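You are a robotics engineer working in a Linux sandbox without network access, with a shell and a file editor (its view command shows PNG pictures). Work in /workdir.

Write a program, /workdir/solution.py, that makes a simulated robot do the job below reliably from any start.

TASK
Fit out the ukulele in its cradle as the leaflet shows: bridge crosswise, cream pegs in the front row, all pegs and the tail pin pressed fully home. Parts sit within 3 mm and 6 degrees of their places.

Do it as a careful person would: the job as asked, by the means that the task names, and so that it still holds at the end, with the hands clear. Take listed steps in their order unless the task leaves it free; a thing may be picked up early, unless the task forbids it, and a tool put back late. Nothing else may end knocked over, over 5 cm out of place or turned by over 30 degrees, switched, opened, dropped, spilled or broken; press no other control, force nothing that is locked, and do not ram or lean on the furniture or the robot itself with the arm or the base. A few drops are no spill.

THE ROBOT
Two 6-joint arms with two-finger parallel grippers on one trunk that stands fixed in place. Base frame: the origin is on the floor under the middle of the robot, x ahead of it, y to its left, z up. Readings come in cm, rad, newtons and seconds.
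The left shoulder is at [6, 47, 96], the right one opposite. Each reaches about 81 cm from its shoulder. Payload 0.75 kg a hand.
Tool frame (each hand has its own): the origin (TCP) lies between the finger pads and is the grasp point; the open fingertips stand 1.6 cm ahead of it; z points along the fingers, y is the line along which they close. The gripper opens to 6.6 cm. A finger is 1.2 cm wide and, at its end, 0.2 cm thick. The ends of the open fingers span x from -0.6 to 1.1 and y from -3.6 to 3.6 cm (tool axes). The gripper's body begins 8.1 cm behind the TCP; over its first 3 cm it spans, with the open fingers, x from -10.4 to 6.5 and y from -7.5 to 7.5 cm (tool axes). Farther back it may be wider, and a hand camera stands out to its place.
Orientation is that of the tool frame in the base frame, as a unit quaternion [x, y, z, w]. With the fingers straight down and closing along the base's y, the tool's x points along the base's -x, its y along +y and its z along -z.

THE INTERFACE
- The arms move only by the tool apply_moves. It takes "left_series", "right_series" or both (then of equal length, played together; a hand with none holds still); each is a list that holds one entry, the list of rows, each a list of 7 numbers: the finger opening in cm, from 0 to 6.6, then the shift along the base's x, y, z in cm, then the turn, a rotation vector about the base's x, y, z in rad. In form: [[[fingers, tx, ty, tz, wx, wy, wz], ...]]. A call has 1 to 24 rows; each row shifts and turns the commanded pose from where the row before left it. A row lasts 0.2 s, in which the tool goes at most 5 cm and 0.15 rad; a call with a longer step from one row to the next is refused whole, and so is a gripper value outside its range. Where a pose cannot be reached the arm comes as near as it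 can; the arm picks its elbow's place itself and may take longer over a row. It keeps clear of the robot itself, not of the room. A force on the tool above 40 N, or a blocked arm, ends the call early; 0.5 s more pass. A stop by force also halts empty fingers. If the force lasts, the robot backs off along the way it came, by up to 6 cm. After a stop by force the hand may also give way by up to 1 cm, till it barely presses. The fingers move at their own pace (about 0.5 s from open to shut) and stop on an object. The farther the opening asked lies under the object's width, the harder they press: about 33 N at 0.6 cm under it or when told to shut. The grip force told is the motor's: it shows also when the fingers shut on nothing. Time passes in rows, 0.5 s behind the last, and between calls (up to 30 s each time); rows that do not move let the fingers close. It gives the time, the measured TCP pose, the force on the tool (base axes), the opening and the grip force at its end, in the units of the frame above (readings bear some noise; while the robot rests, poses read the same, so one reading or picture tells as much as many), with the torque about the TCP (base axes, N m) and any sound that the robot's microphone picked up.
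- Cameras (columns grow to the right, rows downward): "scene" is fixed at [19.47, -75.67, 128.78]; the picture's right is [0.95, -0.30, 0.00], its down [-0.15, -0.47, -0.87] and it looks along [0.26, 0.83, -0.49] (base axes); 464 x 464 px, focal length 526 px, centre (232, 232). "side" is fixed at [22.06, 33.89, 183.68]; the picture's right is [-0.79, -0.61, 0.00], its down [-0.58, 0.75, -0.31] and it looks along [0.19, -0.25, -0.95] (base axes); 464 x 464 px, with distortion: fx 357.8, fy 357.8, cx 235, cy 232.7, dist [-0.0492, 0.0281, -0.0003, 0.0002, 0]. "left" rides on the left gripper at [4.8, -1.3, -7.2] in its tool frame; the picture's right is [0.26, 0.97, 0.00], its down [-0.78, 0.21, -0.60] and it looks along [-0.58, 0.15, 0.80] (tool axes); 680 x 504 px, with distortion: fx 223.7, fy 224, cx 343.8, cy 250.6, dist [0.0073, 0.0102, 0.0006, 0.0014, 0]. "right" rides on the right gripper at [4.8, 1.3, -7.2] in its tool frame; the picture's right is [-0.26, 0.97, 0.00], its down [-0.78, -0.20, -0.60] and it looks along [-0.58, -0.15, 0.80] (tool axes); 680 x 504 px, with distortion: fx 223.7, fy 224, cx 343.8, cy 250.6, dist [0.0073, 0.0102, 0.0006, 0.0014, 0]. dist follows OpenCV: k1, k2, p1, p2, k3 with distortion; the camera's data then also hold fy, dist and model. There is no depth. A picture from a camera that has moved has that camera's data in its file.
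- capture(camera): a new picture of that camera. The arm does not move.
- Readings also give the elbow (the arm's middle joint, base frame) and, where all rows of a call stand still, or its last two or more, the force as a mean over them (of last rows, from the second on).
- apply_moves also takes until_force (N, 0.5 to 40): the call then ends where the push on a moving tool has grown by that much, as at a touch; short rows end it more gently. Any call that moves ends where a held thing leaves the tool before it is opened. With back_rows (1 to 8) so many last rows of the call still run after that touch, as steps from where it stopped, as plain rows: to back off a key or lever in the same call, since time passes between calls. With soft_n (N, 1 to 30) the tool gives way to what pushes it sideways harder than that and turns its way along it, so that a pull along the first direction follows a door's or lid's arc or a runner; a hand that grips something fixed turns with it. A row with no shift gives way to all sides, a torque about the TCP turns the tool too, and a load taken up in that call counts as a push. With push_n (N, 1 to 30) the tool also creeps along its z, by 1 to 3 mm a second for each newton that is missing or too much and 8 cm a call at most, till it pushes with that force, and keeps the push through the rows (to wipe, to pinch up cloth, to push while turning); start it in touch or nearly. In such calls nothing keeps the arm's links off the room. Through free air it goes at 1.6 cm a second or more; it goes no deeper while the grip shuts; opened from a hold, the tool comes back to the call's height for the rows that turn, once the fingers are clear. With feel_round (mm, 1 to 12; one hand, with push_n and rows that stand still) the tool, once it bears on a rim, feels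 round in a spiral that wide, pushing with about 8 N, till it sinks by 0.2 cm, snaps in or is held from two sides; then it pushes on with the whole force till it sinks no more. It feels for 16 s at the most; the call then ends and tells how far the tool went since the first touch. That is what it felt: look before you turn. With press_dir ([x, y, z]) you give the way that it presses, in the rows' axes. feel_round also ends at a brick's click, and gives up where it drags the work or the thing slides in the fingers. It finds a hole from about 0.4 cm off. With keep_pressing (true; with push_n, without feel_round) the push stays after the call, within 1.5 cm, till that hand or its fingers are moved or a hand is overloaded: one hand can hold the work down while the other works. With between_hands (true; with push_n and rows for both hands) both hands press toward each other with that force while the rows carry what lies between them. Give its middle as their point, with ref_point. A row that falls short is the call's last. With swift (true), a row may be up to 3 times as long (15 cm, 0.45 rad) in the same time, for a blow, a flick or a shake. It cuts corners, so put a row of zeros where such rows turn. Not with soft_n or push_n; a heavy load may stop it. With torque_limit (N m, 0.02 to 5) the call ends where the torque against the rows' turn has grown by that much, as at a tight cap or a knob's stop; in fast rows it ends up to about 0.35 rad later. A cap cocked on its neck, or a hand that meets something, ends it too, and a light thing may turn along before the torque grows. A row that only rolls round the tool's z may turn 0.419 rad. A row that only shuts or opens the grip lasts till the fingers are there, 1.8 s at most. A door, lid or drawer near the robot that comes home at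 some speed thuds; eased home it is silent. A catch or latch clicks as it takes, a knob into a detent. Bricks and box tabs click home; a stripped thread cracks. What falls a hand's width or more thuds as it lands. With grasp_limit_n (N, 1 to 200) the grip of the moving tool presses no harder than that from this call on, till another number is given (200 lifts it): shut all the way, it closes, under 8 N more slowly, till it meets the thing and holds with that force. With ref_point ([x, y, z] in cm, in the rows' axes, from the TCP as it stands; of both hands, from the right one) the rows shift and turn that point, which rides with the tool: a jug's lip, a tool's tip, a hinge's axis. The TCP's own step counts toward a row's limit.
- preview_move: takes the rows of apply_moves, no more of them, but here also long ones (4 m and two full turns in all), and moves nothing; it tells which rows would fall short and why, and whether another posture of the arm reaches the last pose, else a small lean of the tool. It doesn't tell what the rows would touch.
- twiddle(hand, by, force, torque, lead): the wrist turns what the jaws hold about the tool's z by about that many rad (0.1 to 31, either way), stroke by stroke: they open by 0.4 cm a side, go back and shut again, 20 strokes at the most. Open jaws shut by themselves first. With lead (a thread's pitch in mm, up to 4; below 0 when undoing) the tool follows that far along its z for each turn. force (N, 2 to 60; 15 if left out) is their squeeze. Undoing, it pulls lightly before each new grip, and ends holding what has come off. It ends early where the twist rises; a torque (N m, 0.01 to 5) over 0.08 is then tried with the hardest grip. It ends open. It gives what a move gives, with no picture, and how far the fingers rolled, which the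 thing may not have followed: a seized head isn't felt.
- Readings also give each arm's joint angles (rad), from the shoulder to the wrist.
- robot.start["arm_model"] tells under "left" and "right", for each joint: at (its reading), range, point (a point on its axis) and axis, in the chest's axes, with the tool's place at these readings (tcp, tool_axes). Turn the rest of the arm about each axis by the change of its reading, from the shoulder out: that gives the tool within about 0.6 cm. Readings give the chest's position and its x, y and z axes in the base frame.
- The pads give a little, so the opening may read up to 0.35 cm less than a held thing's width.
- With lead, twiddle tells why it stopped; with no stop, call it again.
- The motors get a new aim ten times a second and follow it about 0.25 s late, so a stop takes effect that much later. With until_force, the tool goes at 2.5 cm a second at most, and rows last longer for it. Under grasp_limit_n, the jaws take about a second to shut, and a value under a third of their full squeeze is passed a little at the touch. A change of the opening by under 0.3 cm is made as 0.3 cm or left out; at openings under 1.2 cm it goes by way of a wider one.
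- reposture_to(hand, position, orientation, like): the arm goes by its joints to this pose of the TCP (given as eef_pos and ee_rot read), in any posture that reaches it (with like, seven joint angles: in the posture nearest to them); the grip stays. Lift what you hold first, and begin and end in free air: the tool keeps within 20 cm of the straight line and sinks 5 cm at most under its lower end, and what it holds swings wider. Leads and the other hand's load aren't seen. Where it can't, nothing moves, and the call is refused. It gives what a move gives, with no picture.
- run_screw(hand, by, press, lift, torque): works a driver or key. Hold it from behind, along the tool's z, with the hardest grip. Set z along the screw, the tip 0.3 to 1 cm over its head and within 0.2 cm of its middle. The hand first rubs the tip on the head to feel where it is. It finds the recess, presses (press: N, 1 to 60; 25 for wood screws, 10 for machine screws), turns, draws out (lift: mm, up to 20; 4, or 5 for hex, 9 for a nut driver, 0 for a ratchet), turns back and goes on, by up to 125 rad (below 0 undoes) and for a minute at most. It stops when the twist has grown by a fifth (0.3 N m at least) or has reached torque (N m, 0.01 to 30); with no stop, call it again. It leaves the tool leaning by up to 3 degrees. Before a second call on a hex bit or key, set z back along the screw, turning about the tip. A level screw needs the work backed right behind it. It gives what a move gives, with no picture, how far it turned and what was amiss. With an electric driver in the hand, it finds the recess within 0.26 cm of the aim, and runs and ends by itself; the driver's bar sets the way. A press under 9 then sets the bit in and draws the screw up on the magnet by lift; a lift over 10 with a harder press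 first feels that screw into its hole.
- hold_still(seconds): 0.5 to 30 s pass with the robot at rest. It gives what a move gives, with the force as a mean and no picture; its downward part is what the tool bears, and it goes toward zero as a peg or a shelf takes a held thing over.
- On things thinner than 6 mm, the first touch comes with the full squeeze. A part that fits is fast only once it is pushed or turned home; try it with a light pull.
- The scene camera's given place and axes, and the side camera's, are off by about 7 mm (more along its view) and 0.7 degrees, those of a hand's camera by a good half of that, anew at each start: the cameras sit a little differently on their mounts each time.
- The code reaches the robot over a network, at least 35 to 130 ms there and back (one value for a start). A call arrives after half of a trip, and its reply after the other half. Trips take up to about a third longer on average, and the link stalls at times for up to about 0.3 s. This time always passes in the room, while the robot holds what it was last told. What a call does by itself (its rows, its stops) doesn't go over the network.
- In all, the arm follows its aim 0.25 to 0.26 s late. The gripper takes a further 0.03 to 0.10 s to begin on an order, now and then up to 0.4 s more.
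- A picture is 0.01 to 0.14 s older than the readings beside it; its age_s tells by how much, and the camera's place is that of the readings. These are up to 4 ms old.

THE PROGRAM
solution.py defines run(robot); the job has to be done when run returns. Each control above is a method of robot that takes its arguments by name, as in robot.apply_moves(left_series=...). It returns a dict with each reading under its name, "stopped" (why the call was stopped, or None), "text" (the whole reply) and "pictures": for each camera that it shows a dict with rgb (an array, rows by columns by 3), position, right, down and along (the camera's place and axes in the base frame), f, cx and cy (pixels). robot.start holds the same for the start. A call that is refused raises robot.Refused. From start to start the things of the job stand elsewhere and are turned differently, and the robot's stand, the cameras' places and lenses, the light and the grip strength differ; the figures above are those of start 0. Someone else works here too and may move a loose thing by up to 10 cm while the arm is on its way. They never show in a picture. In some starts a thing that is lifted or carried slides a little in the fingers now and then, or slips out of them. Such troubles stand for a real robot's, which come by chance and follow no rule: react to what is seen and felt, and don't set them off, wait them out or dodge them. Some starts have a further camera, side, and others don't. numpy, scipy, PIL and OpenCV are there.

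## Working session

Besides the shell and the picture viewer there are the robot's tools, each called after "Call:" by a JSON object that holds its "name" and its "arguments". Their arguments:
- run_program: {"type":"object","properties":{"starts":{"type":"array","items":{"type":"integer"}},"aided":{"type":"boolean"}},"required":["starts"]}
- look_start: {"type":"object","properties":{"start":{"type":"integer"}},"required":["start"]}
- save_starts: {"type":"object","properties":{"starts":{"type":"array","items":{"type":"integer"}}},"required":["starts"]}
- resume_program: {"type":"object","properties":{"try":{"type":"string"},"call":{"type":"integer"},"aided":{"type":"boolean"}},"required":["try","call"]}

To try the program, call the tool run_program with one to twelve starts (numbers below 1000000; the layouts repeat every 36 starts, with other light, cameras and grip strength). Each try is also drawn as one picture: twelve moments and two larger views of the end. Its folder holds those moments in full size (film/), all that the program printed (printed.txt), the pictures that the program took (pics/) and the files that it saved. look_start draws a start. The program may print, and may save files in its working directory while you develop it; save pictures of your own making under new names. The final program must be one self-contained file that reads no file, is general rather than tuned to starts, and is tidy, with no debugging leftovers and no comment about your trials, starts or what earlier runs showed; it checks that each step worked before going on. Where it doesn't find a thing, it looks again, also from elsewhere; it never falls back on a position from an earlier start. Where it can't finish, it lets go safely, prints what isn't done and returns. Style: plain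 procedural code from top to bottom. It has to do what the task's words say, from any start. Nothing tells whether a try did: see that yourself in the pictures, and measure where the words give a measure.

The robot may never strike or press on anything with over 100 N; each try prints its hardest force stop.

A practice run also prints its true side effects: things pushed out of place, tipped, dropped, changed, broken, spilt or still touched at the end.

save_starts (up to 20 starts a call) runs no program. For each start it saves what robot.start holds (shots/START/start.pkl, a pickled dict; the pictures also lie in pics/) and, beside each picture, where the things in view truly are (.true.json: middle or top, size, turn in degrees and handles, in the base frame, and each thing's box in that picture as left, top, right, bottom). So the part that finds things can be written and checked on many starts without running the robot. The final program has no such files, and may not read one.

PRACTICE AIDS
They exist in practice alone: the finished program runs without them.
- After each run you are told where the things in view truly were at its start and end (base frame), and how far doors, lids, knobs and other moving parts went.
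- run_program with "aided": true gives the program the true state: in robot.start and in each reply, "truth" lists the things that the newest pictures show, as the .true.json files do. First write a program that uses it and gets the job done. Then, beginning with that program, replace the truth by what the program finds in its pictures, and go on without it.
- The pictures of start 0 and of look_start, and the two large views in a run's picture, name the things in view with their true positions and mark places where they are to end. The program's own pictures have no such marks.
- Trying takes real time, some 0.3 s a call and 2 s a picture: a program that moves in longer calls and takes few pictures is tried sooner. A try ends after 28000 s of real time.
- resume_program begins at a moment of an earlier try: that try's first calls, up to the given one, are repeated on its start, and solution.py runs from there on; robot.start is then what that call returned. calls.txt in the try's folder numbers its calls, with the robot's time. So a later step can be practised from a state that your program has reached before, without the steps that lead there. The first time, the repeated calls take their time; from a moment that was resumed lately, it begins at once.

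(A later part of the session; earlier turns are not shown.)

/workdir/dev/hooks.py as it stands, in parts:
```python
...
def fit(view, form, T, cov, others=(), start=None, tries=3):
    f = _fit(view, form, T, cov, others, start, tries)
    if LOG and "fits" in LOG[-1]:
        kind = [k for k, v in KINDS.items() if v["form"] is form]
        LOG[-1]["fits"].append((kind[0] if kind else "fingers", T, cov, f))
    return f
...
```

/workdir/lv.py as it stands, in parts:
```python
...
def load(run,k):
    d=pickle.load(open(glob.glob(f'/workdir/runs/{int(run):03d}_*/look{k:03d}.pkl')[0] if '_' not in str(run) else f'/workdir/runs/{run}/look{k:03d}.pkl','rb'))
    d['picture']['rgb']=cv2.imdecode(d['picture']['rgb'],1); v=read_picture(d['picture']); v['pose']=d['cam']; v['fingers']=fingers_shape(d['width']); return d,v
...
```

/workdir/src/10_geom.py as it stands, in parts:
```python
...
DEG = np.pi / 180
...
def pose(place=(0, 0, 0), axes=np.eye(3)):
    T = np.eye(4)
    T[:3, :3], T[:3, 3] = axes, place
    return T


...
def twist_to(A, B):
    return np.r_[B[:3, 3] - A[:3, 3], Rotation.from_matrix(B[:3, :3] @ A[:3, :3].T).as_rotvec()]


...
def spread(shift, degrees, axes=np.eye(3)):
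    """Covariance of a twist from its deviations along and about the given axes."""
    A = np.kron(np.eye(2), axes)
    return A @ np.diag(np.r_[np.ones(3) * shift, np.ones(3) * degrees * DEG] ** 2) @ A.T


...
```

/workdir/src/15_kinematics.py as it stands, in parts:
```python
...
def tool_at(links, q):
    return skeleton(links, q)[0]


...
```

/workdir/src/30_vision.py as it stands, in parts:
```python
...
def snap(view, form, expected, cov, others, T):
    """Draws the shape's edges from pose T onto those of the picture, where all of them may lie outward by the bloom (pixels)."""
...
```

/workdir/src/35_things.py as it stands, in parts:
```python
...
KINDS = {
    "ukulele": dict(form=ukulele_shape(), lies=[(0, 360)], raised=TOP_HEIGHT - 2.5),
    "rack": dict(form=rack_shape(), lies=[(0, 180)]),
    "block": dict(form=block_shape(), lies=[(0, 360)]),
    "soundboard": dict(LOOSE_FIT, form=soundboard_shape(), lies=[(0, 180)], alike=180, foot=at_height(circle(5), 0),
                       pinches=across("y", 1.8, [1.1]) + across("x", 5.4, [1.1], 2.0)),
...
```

```bash
cd /workdir; cat > lg.sh <<'E'
#!/bin/bash
# lg.sh RUNDIR FROM TO [pattern]
awk -v a=${2:--1} -v b=${3:-9999} '$1>=a && $1<=b' /workdir/runs/$1/log.txt | grep -E "${4:-.}" | sed -E 's/, / /g; s/-0\.0([] ])/0\1/g; s/ 0\.0([] ])/ 0\1/g; s/apply_moves //; s/see_held/H/; s/see_standing/S/' | cut -c1-${W:-170}
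E
chmod +x lg.sh; ./lg.sh 016_start3 0 62
```

```text
5 survey 15
6 S True [56.14 35.75 73.99] uku 0.33/19 sou 0.95/364
7 S True [56.14 35.75 73.99] uku 0.00/0 sou 0.86/367
8 H [-0.05 28.17 -1.02] [0.3 1.0 -21.3] F [4 -1 -9] w 1.7 [0.85 -0.02 2.72] uku 0.23/24 sou 0.89/339
8 pick soundboard True left cost 1.99 w 1.8 tilt 25.01 False
8 strain 0.1 1.99
9 H [-0.5 -0.34 1.12] [-0.1 2.3 -2.0] F [4 -5 4] w 1.68 [0.85 -0.01 2.73] uku 0.97/797 sou 0.90/344
10 H [0.02 -0.08 0.82] [-0.4 -0.2 0.2] F [17 -16 -5] w 1.7 [0.85 -0.01 2.73] uku 0.96/762 sou 0.86/342
11 H [-0.18 0.02 0.46] [0 0.3 -0.3] F [-3 3 -9] w 1.7 [0.85 -0.01 2.73] uku 0.95/847 sou 0.89/348
11 DOWN soundboard wiggle [-0.11 0 -0.14] [0.0 -0.3 -0.3]
11 WIGGLE 5.0 [-0.19 -0.03 -0.65] [0.5 -0.4 -0.1]
12 H [0.02 -0.07 -0.61] [0.2 -0.1 -0.1] F [1 -2 8] w 1.7 [0.88 -0.03 2.73] uku 0.95/1060 sou 0.67/191 sou 0.84/212
13 H [-0.06 -0.09 0.78] [0 0.7 0.1] F [0 1 -9] w 1.7 [0.87 -0.03 2.72] uku 0.96/783 sou 0.89/347
14 H [0.14 0.04 0.43] [0.2 0.2 -0.2] F [4 -5 4] w 1.7 [0.88 -0.02 2.72] uku 0.96/813 sou 0.88/345
14 DOWN soundboard feel [0.06 -0.06 -0.27] [-0.2 -0.1 0.1]
14 call 47 {'the left tool went since the first touch': [-0.14 0.07 -0.52]}
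14 FEEL 17.4 [-0.01 -0.09 -0.82] [-1.0 -1.9 -1.0]
15 H [-0.03 0.01 -0.64] [0.1 0.9 -0.1] F [-10 16 11] w 1.7 [0.86 -0.01 2.53] uku 0.92/1052 sou 0.68/98 sou 0.77/178
16 H [-0.04 0.03 0.17] [-1.5 -6.4 -0.8] F [7 -1 -11] w 1.7 [0.66 -0.05 2.59] uku 0.93/916 sou 0.36/143 sou 0.77/226
17 H [0.04 -0.09 0.61] [-0.4 -0.4 -0.1] F [26 -26 -4] w 1.7 [0.66 -0.05 2.59] uku 0.96/826 sou 0.85/339
18 H [0.07 0.07 0.6] [-0.2 -0.3 0] F [-17 17 1] w 1.7 [0.66 -0.05 2.58] uku 0.96/818 sou 0.86/337
18 DOWN soundboard wiggle [0.09 -0.09 -0.15] [-0.3 -0.2 0]
18 call 59 {'stopped': 'stopped in row 13 (left hand): the force on the tool passed its limit at 40 N (the readings are from after the stop); the commanded pose is now th
18 WIGGLE 3.2 [0.49 -0.14 -0.25] [0.4 0.2 0.1]
19 H [0.47 -0.11 -0.1] [0.1 -1.5 0.3] F [2 -3 0] w 1.7 [0.61 -0.05 2.58] uku 0.93/861 sou 0.78/235 sou 0.77/242
20 H [0.72 -0.42 2.99] [-0.2 -3.0 -0.5] F [0 -1 -7] w 1.7 [0.6 -0.04 2.56] uku 0.95/615 sou 0.84/345
21 H [0.18 -0.05 0.47] [-0.1 -0.1 0] F [-4 4 -9] w 1.7 [0.6 -0.04 2.55] uku 0.95/819 sou 0.84/345
21 DOWN soundboard feel [-0.04 0.07 -0.41] [0.2 0.2 -0.1]
21 call 70 {'stopped': 'stopped in row 3 (left hand): the force on the tool passed its limit at 40 N (the readings are from after the stop); the commanded pose is now the
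21 FEEL 5.7 [0.08 -0.08 -0.73] [-0.2 -0.2 0]
22 H [0.08 -0.03 -0.66] [-0.1 0.5 -0.1] F [13 -14 4] w 1.7 [0.63 -0.03 2.52] uku 0.93/976 sou 0.66/213 sou 0.84/218
23 H [0.05 -0.13 2.02] [0 1.0 -0.7] F [0 0 -8] w 1.7 [0.62 -0.03 2.5] uku 0.96/679 sou 0.75/323 sou 0.88/348
24 H [-0.01 0.13 0.47] [0.1 0.2 0] F [27 -26 -5] w 1.7 [0.62 -0.03 2.5] uku 0.94/810 sou 0.80/332 sou 0.86/336
24 DOWN soundboard wiggle [-0.1 0.13 -0.27] [0.3 -0.6 -0.7]
24 WIGGLE 5.0 [-0.26 0.02 -0.75] [0.2 -0.3 -0.2]
25 H [0.04 -0.07 -0.69] [0.2 -0.1 -0.9] F [14 -16 12] w 1.7 [0.64 -0.03 2.45] uku 0.95/1043 sou 0.63/184 sou 0.76/204
26 H [0.05 -0.18 1.05] [-0.1 1.0 -0.7] F [6 -6 -7] w 1.7 [0.62 -0.03 2.41] uku 0.95/761 sou 0.73/312 sou 0.83/338
27 H [-0.15 0.13 0.42] [-0.1 0.4 0.2] F [26 -25 -6] w 1.7 [0.62 -0.03 2.4] uku 0.94/827 sou 0.78/321 sou 0.86/344
27 DOWN soundboard feel [-0.04 0.06 -0.25] [0 -0.2 0]
27 call 86 {'stopped': 'stopped in row 3 (left hand): the force on the tool passed its limit at 40 N (the readings are from after the stop); the commanded pose is now the
27 FEEL 8.0 [-0.05 -0.12 -0.6] [-1.1 -2.2 0.4]
28 H [-0.03 0.01 -0.55] [0.3 0.8 1.3] F [-14 15 -1] w 1.7 [0.65 -0.02 2.3] uku 0.92/1008 sou 0.56/119 sou 0.76/198
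29 inspect soundboard True proud 0.07 [-0.06 0.01 -0.55] [0.2 0.1 1.4] uku 0.91/838 sou 0.89/319
30 S True [42.53 -8.18 74.67] uku 0.84/200 fre 0.89/794
31 S True [42.34 -6.69 74.42] fre 0.43/238 fre 0.45/307 fre 0.65/607
32 H [-13.64 6.99 -1.35] [-0.8 8.7 6.8] F [0 2 -9] w 4.09 [0.39 -0.05 1.86] uku 0.84/122 fre 0.61/661 fre 0.62/670
32 pick fretboard True right cost 0.13 w 4.2 tilt 20.06 False
32 strain 0.01 0.13
33 H [-4.43 -0.12 1.55] [0.5 -0.8 -0.6] F [-15 -8 3] w 4.09 [0.39 -0.05 1.86] uku 0.82/284 fre 0.59/641 fre 0.58/604
34 H [-0.08 0.03 1.09] [-0.2 0.4 0.2] F [-26 -14 1] w 4.09 [0.39 -0.06 1.86] uku 0.58/62 fre 0.62/672 fre 0.63/700
35 H [0.16 -0.05 0.58] [-0.2 0.1 -0.2] F [-26 -13 1] w 4.09 [0.4 -0.06 1.86] uku 0.60/58 fre 0.64/689 fre 0.63/675
35 DOWN fretboard wiggle [-0.03 -0.17 -0.17] [-0.1 0 -0.3]
35 WIGGLE 5.0 [0.34 -0.57 -0.2] [0.3 -0.3 -0.7]
36 H [0.38 -0.59 -0.18] [-1.0 -0.4 -0.7] F [18 9 10] w 4.09 [0.38 -0.06 1.84] uku 0.36/77 fre 0.61/646 fre 0.61/624
37 H [0.41 -0.66 0.88] [-1.3 -0.6 -0.9] F [2 2 -8] w 4.09 [0.38 -0.05 1.82] uku 0.47/86 fre 0.65/654 fre 0.66/621
38 H [0.03 0.05 0.72] [-0.2 -0.1 -0.1] F [-8 -5 -3] w 4.09 [0.39 -0.05 1.82] uku 0.58/52 fre 0.60/639 fre 0.61/653
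38 DOWN fretboard feel [-0.2 0.06 -0.04] [0.0 0 -0.1]
38 call 124 {'the right tool went since the first touch': [-0.14 0.2 -0.17]}
38 FEEL 17.6 [-0.23 0.33 -0.29] [1.0 -0.5 0.3]
39 H [-0.22 0.34 -0.2] [-1.3 -0.6 0.4] F [-20 -7 8] w 4.09 [0.35 -0.06 1.73] uku 0.52/51 fre 0.57/541 fre 0.61/620
40 H [-0.15 -0.81 0.59] [-2.6 0.8 -0.2] F [2 2 -9] w 4.09 [0.34 -0.07 1.7] uku 0.35/47 fre 0.63/622 fre 0.61/630
41 H [-0.06 -0.05 0.53] [0 0 0] F [-14 -6 -2] w 4.09 [0.35 -0.07 1.68] uku 0.57/46 fre 0.61/622 fre 0.63/631
41 DOWN fretboard wiggle [-0.04 -0.04 -0.08] [0.2 -0.4 -0.5]
41 WIGGLE 4.9 [0.21 -0.17 -0.18] [0.8 -0.5 -0.1]
42 H [0.41 -0.08 -0.16] [-0.9 -0.9 -0.3] F [-11 -5 6] w 4.09 [0.33 -0.08 1.64] uku 0.52/68 fre 0.60/613 fre 0.59/563
43 H [0.54 -0.04 0.95] [-1.1 -1.2 -0.5] F [4 2 -10] w 4.09 [0.34 -0.08 1.63] uku 0.51/70 fre 0.61/625 fre 0.63/614
44 H [0.14 0.03 0.4] [-0.2 0.3 -0.4] F [8 4 -9] w 4.09 [0.35 -0.08 1.63] uku 0.55/42 fre 0.60/589 fre 0.61/592
44 DOWN fretboard feel [0.3 0.09 -0.02] [-0.1 -0.5 -0.3]
44 call 144 {'the right tool went since the first touch': [-0.13 0.95 -0.16]}
44 FEEL 13.6 [0.31 1.12 -0.32] [0.7 -0.6 -0.6]
45 H [0.4 1.17 -0.17] [-0.7 0 -0.2] F [-23 -10 9] w 4.09 [0.26 -0.08 1.48] uku 0.63/66 fre 0.15/57 fre 0.50/530
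46 H [0.46 0.68 0.65] [-1.7 0.9 0.2] F [-3 0 -10] w 4.09 [0.27 -0.08 1.47] uku 0.51/65 fre 0.57/557 fre 0.54/549
47 H [0.07 0 0.56] [0 0.1 -0.1] F [26 12 -6] w 4.09 [0.27 -0.08 1.47] uku 0.49/33 fre 0.51/449 fre 0.53/461
47 DOWN fretboard wiggle [0.03 -0.06 -0.04] [0.3 -0.5 0]
47 WIGGLE 4.9 [0.38 -0.5 -0.15] [0.7 -0.6 -0.7]
48 H [0.55 -0.37 -0.13] [-0.3 -0.9 -1.0] F [6 2 8] w 4.09 [0.22 -0.08 1.46] uku 0.46/38 fre 0.56/464 fre 0.56/470
49 H [0.6 -0.39 0.93] [-0.4 -1.2 -1.2] F [-2 0 -9] w 4.09 [0.21 -0.08 1.47] uku 0.52/54 fre 0.57/487 fre 0.59/488
50 H [-0.08 -0.02 0.51] [0.2 -0.3 0.1] F [-9 -3 2] w 4.09 [0.2 -0.08 1.48] uku 0.62/21 fre 0.56/478 fre 0.57/483
50 DOWN fretboard feel [-0.1 0.04 -0.06] [0.3 -0.1 -0.2]
50 call 160 {'the right tool went since the first touch': [-0.25 0.97 -0.13]}
50 FEEL 12.8 [-0.2 1.04 -0.26] [0.8 -1.0 -0.5]
51 H [-0.16 1.09 -0.23] [-0.5 -0.9 -0.7] F [-23 -10 12] w 4.09 [0.14 -0.08 1.43] uku 0.41/15 fre 0.46/376 fre 0.55/447
52 inspect fretboard True proud 1.38 [0 0.02 0.16] [-3.0 -1.5 -0.4] uku 0.56/104 fre 0.62/580
54 press 5
55 inspect fretboard False proud 0.9 [0 0 0.0] [0 0 0.0] uku 0.47/88 fre 0.39/207
55 SKIP nut
56 S True [39.08 28.5 74.48] uku 0.00/0 blo 0.79/214 sad 0.76/35
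57 S True [39.13 28.53 74.48] uku 0.00/0 blo 0.76/258 sad 0.77/44
58 H [-17.27 21.17 -1.74] [0.9 1.6 -0.4] F [-1 1 -8] w 0.34 [0.76 0 2.61] sou 0.00/0 sad 0.64/45 sad 0.69/49
58 pick saddle True left cost 1.48 w 0.4 tilt 24.91 False
58 strain 0.08 1.48
59 H [-1.01 0.71 0.7] [0.9 -3.7 -1.8] F [5 -4 6] w 0.34 [1.32 0.02 2.56] sou 0.89/222 sad 0.74/52 sad 0.89/62
60 H [-0.02 0.04 0.72] [-0.5 -5.4 -1.4] F [-23 23 1] w 0.34 [1.24 0.01 2.53] sou 0.91/262 sad 0.75/52 sad 0.92/65
61 H [-0.08 -0.08 0.77] [-0.4 -0.3 -0.7] F [3 -3 -3] w 0.34 [1.24 0.01 2.54] uku 0.94/856 sou 0.90/253 sad 0.81/57
62 H [-0.05 0.09 0.45] [-0.1 0.1 -0.5] F [7 -6 4] w 0.34 [1.24 0.01 2.53] uku 0.94/858 sou 0.90/278 sad 0.89/62
62 DOWN saddle wiggle [0.05 0 -0.08] [-0.4 -0.2 -0.5]
62 call 204 {'stopped': 'stopped in row 6 (left hand): the force on the tool passed its limit at 40 N (the readings are from after the stop); the commanded pose is now th
62 WIGGLE 1.7 [0.13 0.12 -0.5] [-0.8 -0.5 -0.7]
```

```bash
cd /workdir && ./lg.sh 016_start3 63 120 'DOWN|WIGG|FEEL|call|inspect|press|SKIP|pick|find' | cut -c1-125; echo; ./lg.sh 016_start0 0 120 'DOWN|WIGG|FEEL|call|inspect|press|SKIP|pick|find|strain' | cut -c1-125; python3 lv.py 016_start3 5 30 31 32 33 52 full && echo ok
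```

```text
65 DOWN saddle feel [0.21 -0.31 -0.12] [-0.2 -0.3 0.1]
65 call 213 {'left hand out of reach approached as far as the arm can': 'row 3 (row 3: joint 2 at its end (1 is at the should
65 FEEL 17.8 [0.32 -0.77 -0.2] [-1.7 -2.3 -0.8]
68 DOWN saddle wiggle [0.03 -0.05 0.05] [-0.4 -0.1 0]
68 WIGGLE 5.0 [0.01 -0.21 0.39] [-0.6 -0.4 -0.3]
71 DOWN saddle feel [-0.02 -0.13 -0.17] [-0.4 -0.2 0.1]
71 call 229 {'stopped': 'stopped in row 3 (left hand): it sank and bears again or is held from two sides; the commanded pose 
71 FEEL 5.7 [0 0.08 -0.9] [-1.2 -1.5 0.5]
75 DOWN saddle wiggle [0.62 -0.46 2.01] [-1.7 -1.4 0.4]
75 WIGGLE 4.9 [0.5 -0.41 1.81] [-1.5 -1.7 0.4]
78 DOWN saddle feel [-0.11 -0.03 -0.09] [-0.4 -0.2 0]
78 call 252 {'the left tool went since the first touch': [0.96 0.13 0]}
78 FEEL 15.6 [1.42 -0.38 -0.2] [-2.5 -3.1 0.1]
80 inspect saddle False proud 0.41 [0 0 -0.19] [0.0 0 0.0] uku 0.96/918 sou 0.60/178 sad 0.39/38
83 pick medallion 1 True left cost 3.16 w 2.8 tilt 44.86 False
85 DOWN medallion 1 wiggle [-0.14 0.2 -0.4] [0.3 0.4 0]
85 call 276 {'stopped': 'stopped in row 13 (left hand): the force on the tool passed its limit at 40 N (the readings are from
85 WIGGLE 3.1 [-0.02 0.15 -0.55] [0.6 0.6 0]
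89 DOWN medallion 1 feel [-0.06 0.01 -0.17] [0.1 -0.3 0]
89 call 290 {'stopped': 'stopped in row 3 (left hand): the force on the tool passed its limit at 72 N (the readings are from 
89 FEEL 14.1 [-0.71 0.28 -0.41] [-2.5 -3.4 0.1]
91 pick cream peg 2 False right cost 0.24 w 1.6 tilt 9.83 False
92 find cream peg 2 True [36.77 -35.43 74.4] 0.05
95 pick cream peg 2 True right cost 0.18 w 1.6 tilt 9.84 False
97 DOWN cream peg 2 wiggle [0.06 -0.23 0.01] [-0.2 0.1 0]
97 WIGGLE 5.0 [-0.12 0 -0.77] [0.1 0.3 0]
100 DOWN cream peg 2 wiggle [0.01 0.16 -0.05] [0.0 0.1 0]
100 WIGGLE 5.0 [0.04 -0.1 -0.58] [0.2 0 0]
103 DOWN cream peg 2 feel [-0.12 -0.03 -0.05] [-0.1 0.1 0]
103 call 334 {'stopped': 'stopped in row 3 (right hand): it sank and bears again or is held from two sides; the commanded pos
103 FEEL 2.6 [0.15 -0.03 -0.99] [-0.2 -0.6 0]
105 inspect cream peg 2 True proud 0.55 [0.0 0 -0.81] [-0.5 0.6 0] uku 0.85/307 cre 0.98/43
107 call 348 {'heard': 'snap'}
107 press 18
108 inspect cream peg 2 True proud 0.31 [0 0 -1.06] [-1.8 -1.8 0] uku 0.86/304 cre 0.76/35
110 press 26
111 inspect cream peg 2 True proud 0.21 [0.0 -0.01 -1.15] [-1.5 -1.5 0] uku 0.89/306 cre 0.93/43
113 call 366 {'stopped': 'stopped in row 7 (right hand): the force on the tool passed its limit at 43 N (the readings are fro
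113 press 34
114 inspect cream peg 2 True proud 0.16 [0.0 -0.01 -1.2] [-0.4 -1.9 0] uku 0.88/289 cre 0.88/38

8 pick soundboard True left cost 0.04 w 1.8 tilt 15.13 False
8 strain 0 0.04
10 DOWN soundboard wiggle [-0.09 -0.06 -0.1] [-0.1 0 0.1]
10 WIGGLE 5.0 [-0.17 0.01 -0.65] [0.4 0.2 0.1]
13 DOWN soundboard feel [0.27 0.05 -0.03] [0.0 -0.3 0.1]
13 call 45 {'stopped': 'stopped in row 3 (left hand): it sank and bears again or is held from two sides; the commanded pose i
13 FEEL 6.8 [0.02 0.03 -0.62] [0.2 -0.8 -0.4]
16 DOWN soundboard wiggle [0.2 0.14 -0.02] [0.3 -0.3 -0.2]
16 WIGGLE 5.0 [0.02 -0.06 -0.61] [0.4 -0.3 -0.2]
19 DOWN soundboard feel [0.16 0.01 -0.07] [0.1 -0.3 0]
19 call 65 {'the left tool went since the first touch': [-0.46 0.09 -0.32]}
19 FEEL 17.2 [-0.27 0.09 -0.59] [-0.5 -1.5 0.1]
22 DOWN soundboard wiggle [-0.08 0.16 -0.02] [0.1 -0.1 -0.1]
22 WIGGLE 5.1 [-0.11 -0.03 -0.64] [-0.1 0 0]
25 DOWN soundboard feel [-0.02 0.02 -0.21] [0.1 -0.3 0.2]
25 call 81 {'stopped': 'stopped in row 3 (left hand): the force on the tool passed its limit at 40 N (the readings are from a
25 FEEL 16.3 [0.3 -0.01 -0.61] [-0.7 0 -1.5]
27 inspect soundboard True proud 0.1 [0.04 -0.02 -0.52] [-0.1 -0.2 -1.0] uku 0.92/944 sou 0.95/328
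27 SKIP fretboard
27 SKIP nut
30 pick saddle True left cost 0.77 w 0.4 tilt 10.25 False
30 strain 0.36 0.77
32 DOWN saddle wiggle [0.21 -0.29 0.09] [-0.2 -0.5 0]
32 WIGGLE 5.1 [0.1 -0.65 0.03] [-0.4 -0.5 -0.4]
35 DOWN saddle feel [-0.16 0.05 -0.4] [0.2 0 0.1]
35 call 114 {'stopped': 'stopped in row 3 (left hand): the force on the tool passed its limit at 40 N (the readings are from 
35 FEEL 5.9 [0.06 0.01 -0.65] [0.2 -0.2 0.1]
38 DOWN saddle wiggle [0.01 -0.13 -0.04] [-0.1 -0.2 0]
38 WIGGLE 5.1 [-0.13 -0.56 -0.1] [-0.2 -0.3 -0.3]
41 DOWN saddle feel [0.21 0.01 -0.12] [-0.1 -0.2 0.3]
41 call 130 {'stopped': 'stopped in row 3 (left hand): the force on the tool passed its limit at 40 N (the readings are from 
41 FEEL 11.2 [0.18 0.02 -0.59] [0.5 -0.2 0.3]
47 DOWN saddle wiggle [-2.58 0.99 -0.13] [-0.2 -0.3 0]
47 WIGGLE 5.0 [-2.6 0.9 -0.24] [-0.2 -0.4 0]
53 DOWN saddle feel [-2.46 1.05 -0.12] [0 -0.5 0]
53 call 190 {'stopped': 'stopped in row 3 (left hand): it sank and bears again or is held from two sides; the commanded pose 
53 FEEL 16.5 [-1.75 1.87 -1.49] [-0.1 -0.7 0]
55 inspect saddle False proud 0 [0.0 0 -0.6] [0.0 0 0] uku 0.86/715 sou 0.57/88 sad 0.00/0
58 pick medallion 1 True left cost 0.83 w 2.8 tilt 30.02 False
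58 strain 0.02 0.83
60 DOWN medallion 1 wiggle [0.07 0.21 0.17] [-0.2 -0.4 0]
60 WIGGLE 5.0 [-0.2 0.02 -0.49] [0.1 -0.2 0]
63 DOWN medallion 1 feel [0.13 -0.02 0.13] [-0.3 -0.1 0]
63 call 226 {'the left tool went since the first touch': [-0.35 -0.5 -0.15]}
63 FEEL 17.5 [0.05 -0.63 -0.02] [-1.4 -2.5 0]
66 DOWN medallion 1 wiggle [0.12 0.11 0.1] [-0.1 -0.5 0]
66 WIGGLE 5.0 [0.15 -0.3 0.07] [-0.6 -0.8 0]
69 DOWN medallion 1 feel [-0.09 -0.02 -0.32] [0.0 0.1 0]
69 call 245 {'stopped': 'stopped in row 3 (left hand): the force on the tool passed its limit at 40 N (the readings are from 
69 FEEL 3.1 [-0.08 -0.01 -0.45] [0.1 0.3 0]
72 DOWN medallion 1 wiggle [0.01 0.04 0.16] [-0.1 0.1 0]
72 call 255 {'stopped': 'stopped in row 2 (left hand): the force on the tool passed its limit at 40 N (the readings are from 
72 WIGGLE 0.9 [0.1 -0.02 0.22] [-0.1 0.1 0]
75 DOWN medallion 1 feel [-0.19 -0.02 -0.25] [-0.1 0.3 0]
75 call 267 {'stopped': 'stopped in row 3 (left hand): the force on the tool passed its limit at 40 N (the readings are from 
75 FEEL 4.0 [-0.03 -0.03 -0.49] [-0.1 0.3 0]
77 inspect medallion 1 True proud 0.25 [-0.01 0 -0.38] [-0.2 -1.2 0] uku 0.88/729 med 0.94/122
79 press 5
80 inspect medallion 1 True proud 0.18 [-0.01 0 -0.43] [-0.2 -0.7 0] uku 0.88/743 med 0.94/121
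82 press 10
83 inspect medallion 1 True proud 0.19 [-0.01 0 -0.43] [-0.2 -0.7 0] uku 0.89/764 med 0.94/118
86 pick cream peg 2 True right cost 0.01 w 1.6 tilt 15.03 False
86 strain 0 0.01
88 DOWN cream peg 2 wiggle [0.12 0.04 -0.2] [-0.2 -0.1 0]
88 WIGGLE 5.0 [-0.01 -0.01 -0.89] [-0.3 0.1 0]
92 DOWN cream peg 2 wiggle [0.13 0.06 0.19] [0 -0.2 0]
92 WIGGLE 5.0 [0.09 0.16 -0.11] [0.3 -0.2 0]
95 DOWN cream peg 2 feel [0.12 0.03 0.3] [0.2 -0.3 0]
95 call 344 {'the right tool went since the first touch': [0.09 -0.05 -0.18]}
95 FEEL 18.8 [0.92 0.39 -0.29] [1.7 -4.2 -0.1]
97 inspect cream peg 2 False proud 1.2 [0.0 0 -0.15] [0 0 0.0] uku 0.88/458 cre 0.00/0
ok
```

View /workdir/v/a.png

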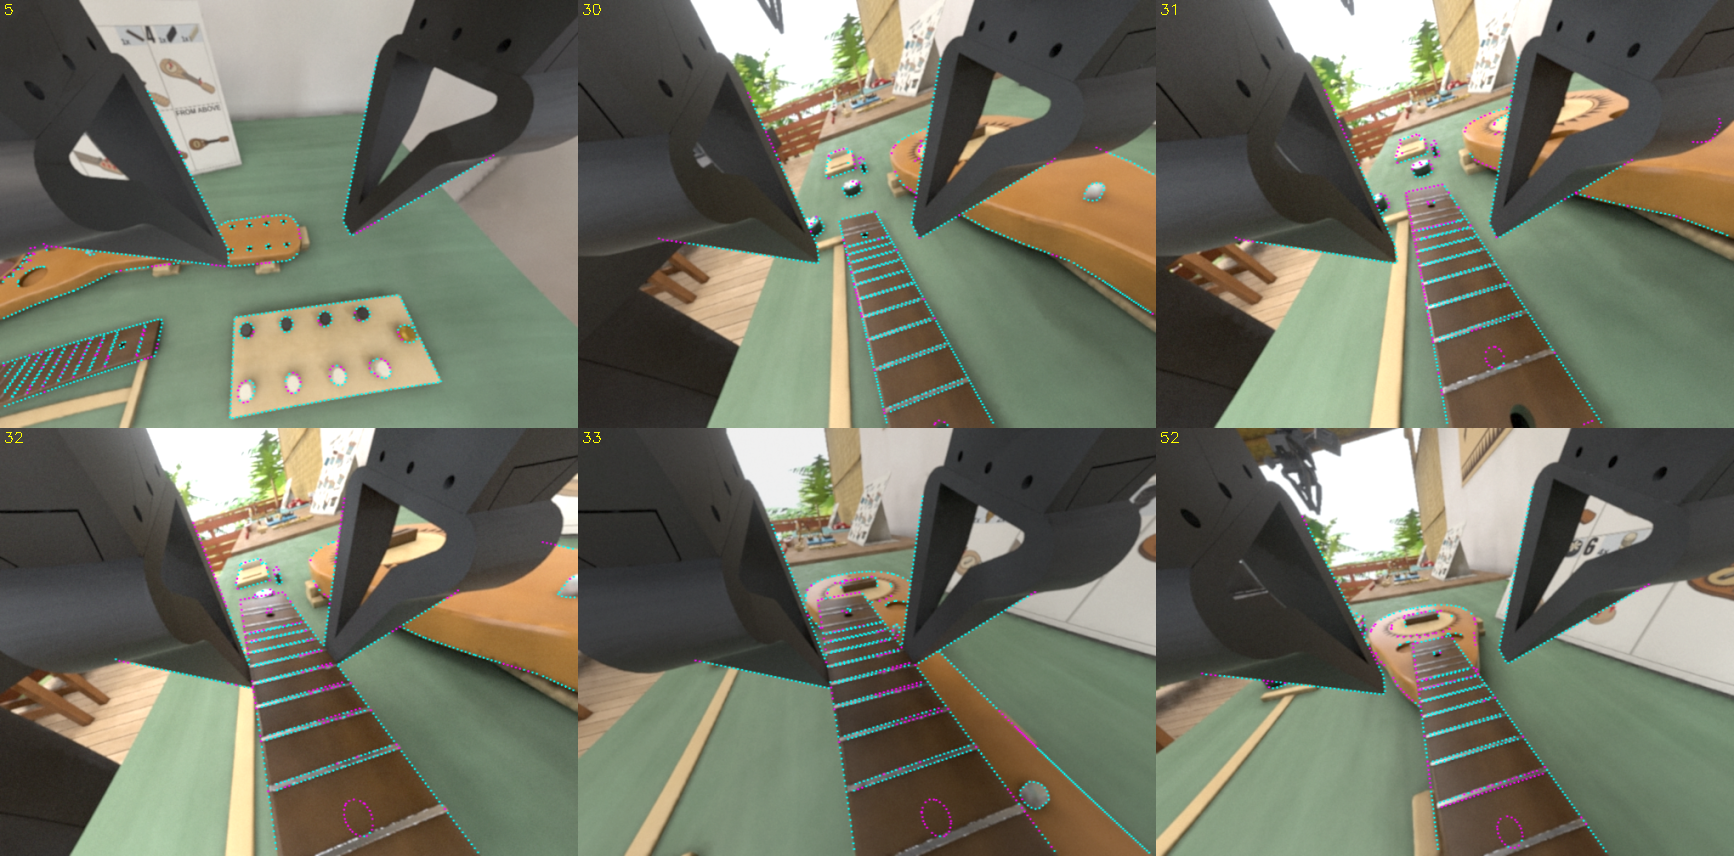

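```bash
cd /workdir && python3 - <<'E'
from lv import *
for k in list(range(9,98,4))+[94,95,96]:
    d,v=load('016_start0',k); A=d['after']; U=A['ukulele']; print(k,U[:3,3].round(2),(twist_to(np.eye(4),U)[3:]/DEG).round(1),end=' | ' if k%8==1 else '\n')
E
W=140 ./lg.sh 016_start0 89 97 '^[0-9]+ H'; python3 lv.py 016_start0 83 93 95 96 97 r=80 s=340 && echo ok; W=140 ./lg.sh 016_start0 0 7
```

```text
9 [61.18 22.72 77.81] [-0.  -0.1  0.1] | 13 [61.18 22.72 77.81] [-0.  -0.1  0.1]
17 [61.17 22.72 77.81] [-0.  -0.1  0.1] | 21 [61.17 22.72 77.81] [-0.  -0.1  0.1]
25 [61.18 22.72 77.81] [-0.  -0.1  0.1] | 29 [61.14 22.75 77.81] [-0.  -0.1  0.2]
33 [61.08 22.79 77.81] [ 0.  -0.   0.3] | 37 [61.06 22.81 77.81] [ 0.  -0.   0.4]
41 [61.06 22.81 77.82] [ 0.  -0.   0.4] | 45 [61.07 22.8  77.81] [ 0.  -0.   0.4]
49 [61.08 22.79 77.82] [ 0.  -0.   0.3] | 53 [61.08 22.79 77.82] [ 0.  -0.   0.3]
57 [61.1  22.78 77.81] [ 0.  -0.   0.3] | 61 [61.12 22.76 77.81] [ 0.  -0.   0.2]
65 [61.11 22.77 77.81] [ 0.  -0.   0.2] | 69 [61.12 22.77 77.81] [ 0.  -0.   0.2]
73 [61.12 22.77 77.81] [ 0.  -0.   0.2] | 77 [61.12 22.77 77.81] [ 0.  -0.   0.2]
81 [61.12 22.77 77.81] [ 0.  -0.   0.2] | 85 [61.12 22.76 77.81] [ 0.  -0.   0.2]
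89 [61.12 22.76 77.81] [-0.  -0.   0.2] | 93 [61.12 22.76 77.81] [-0.  -0.   0.2]
97 [61.13 22.75 77.81] [-0.  -0.   0.2] | 94 [61.12 22.76 77.81] [-0.  -0.   0.2]
95 [61.12 22.75 77.81] [-0.  -0.   0.2]
96 [61.12 22.75 77.81] [-0.  -0.   0.2]
ok
5 survey 16
6 S True [57.55 50.56 74.02] uku 0.13/7 sou 0.96/351
7 S True [57.55 50.56 74.02] uku 0.13/9 sou 0.87/335
```

View /workdir/v/a.png

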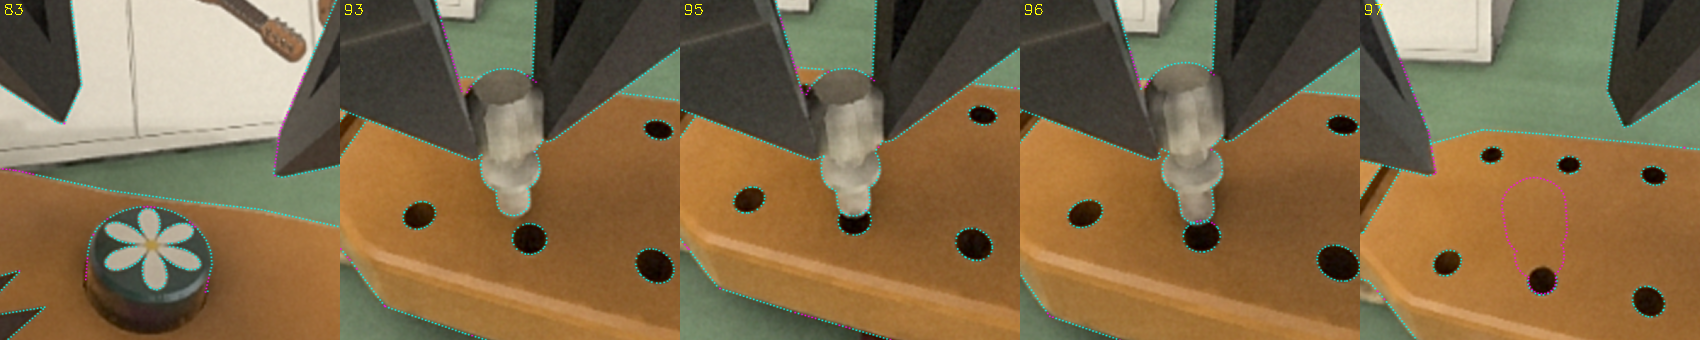

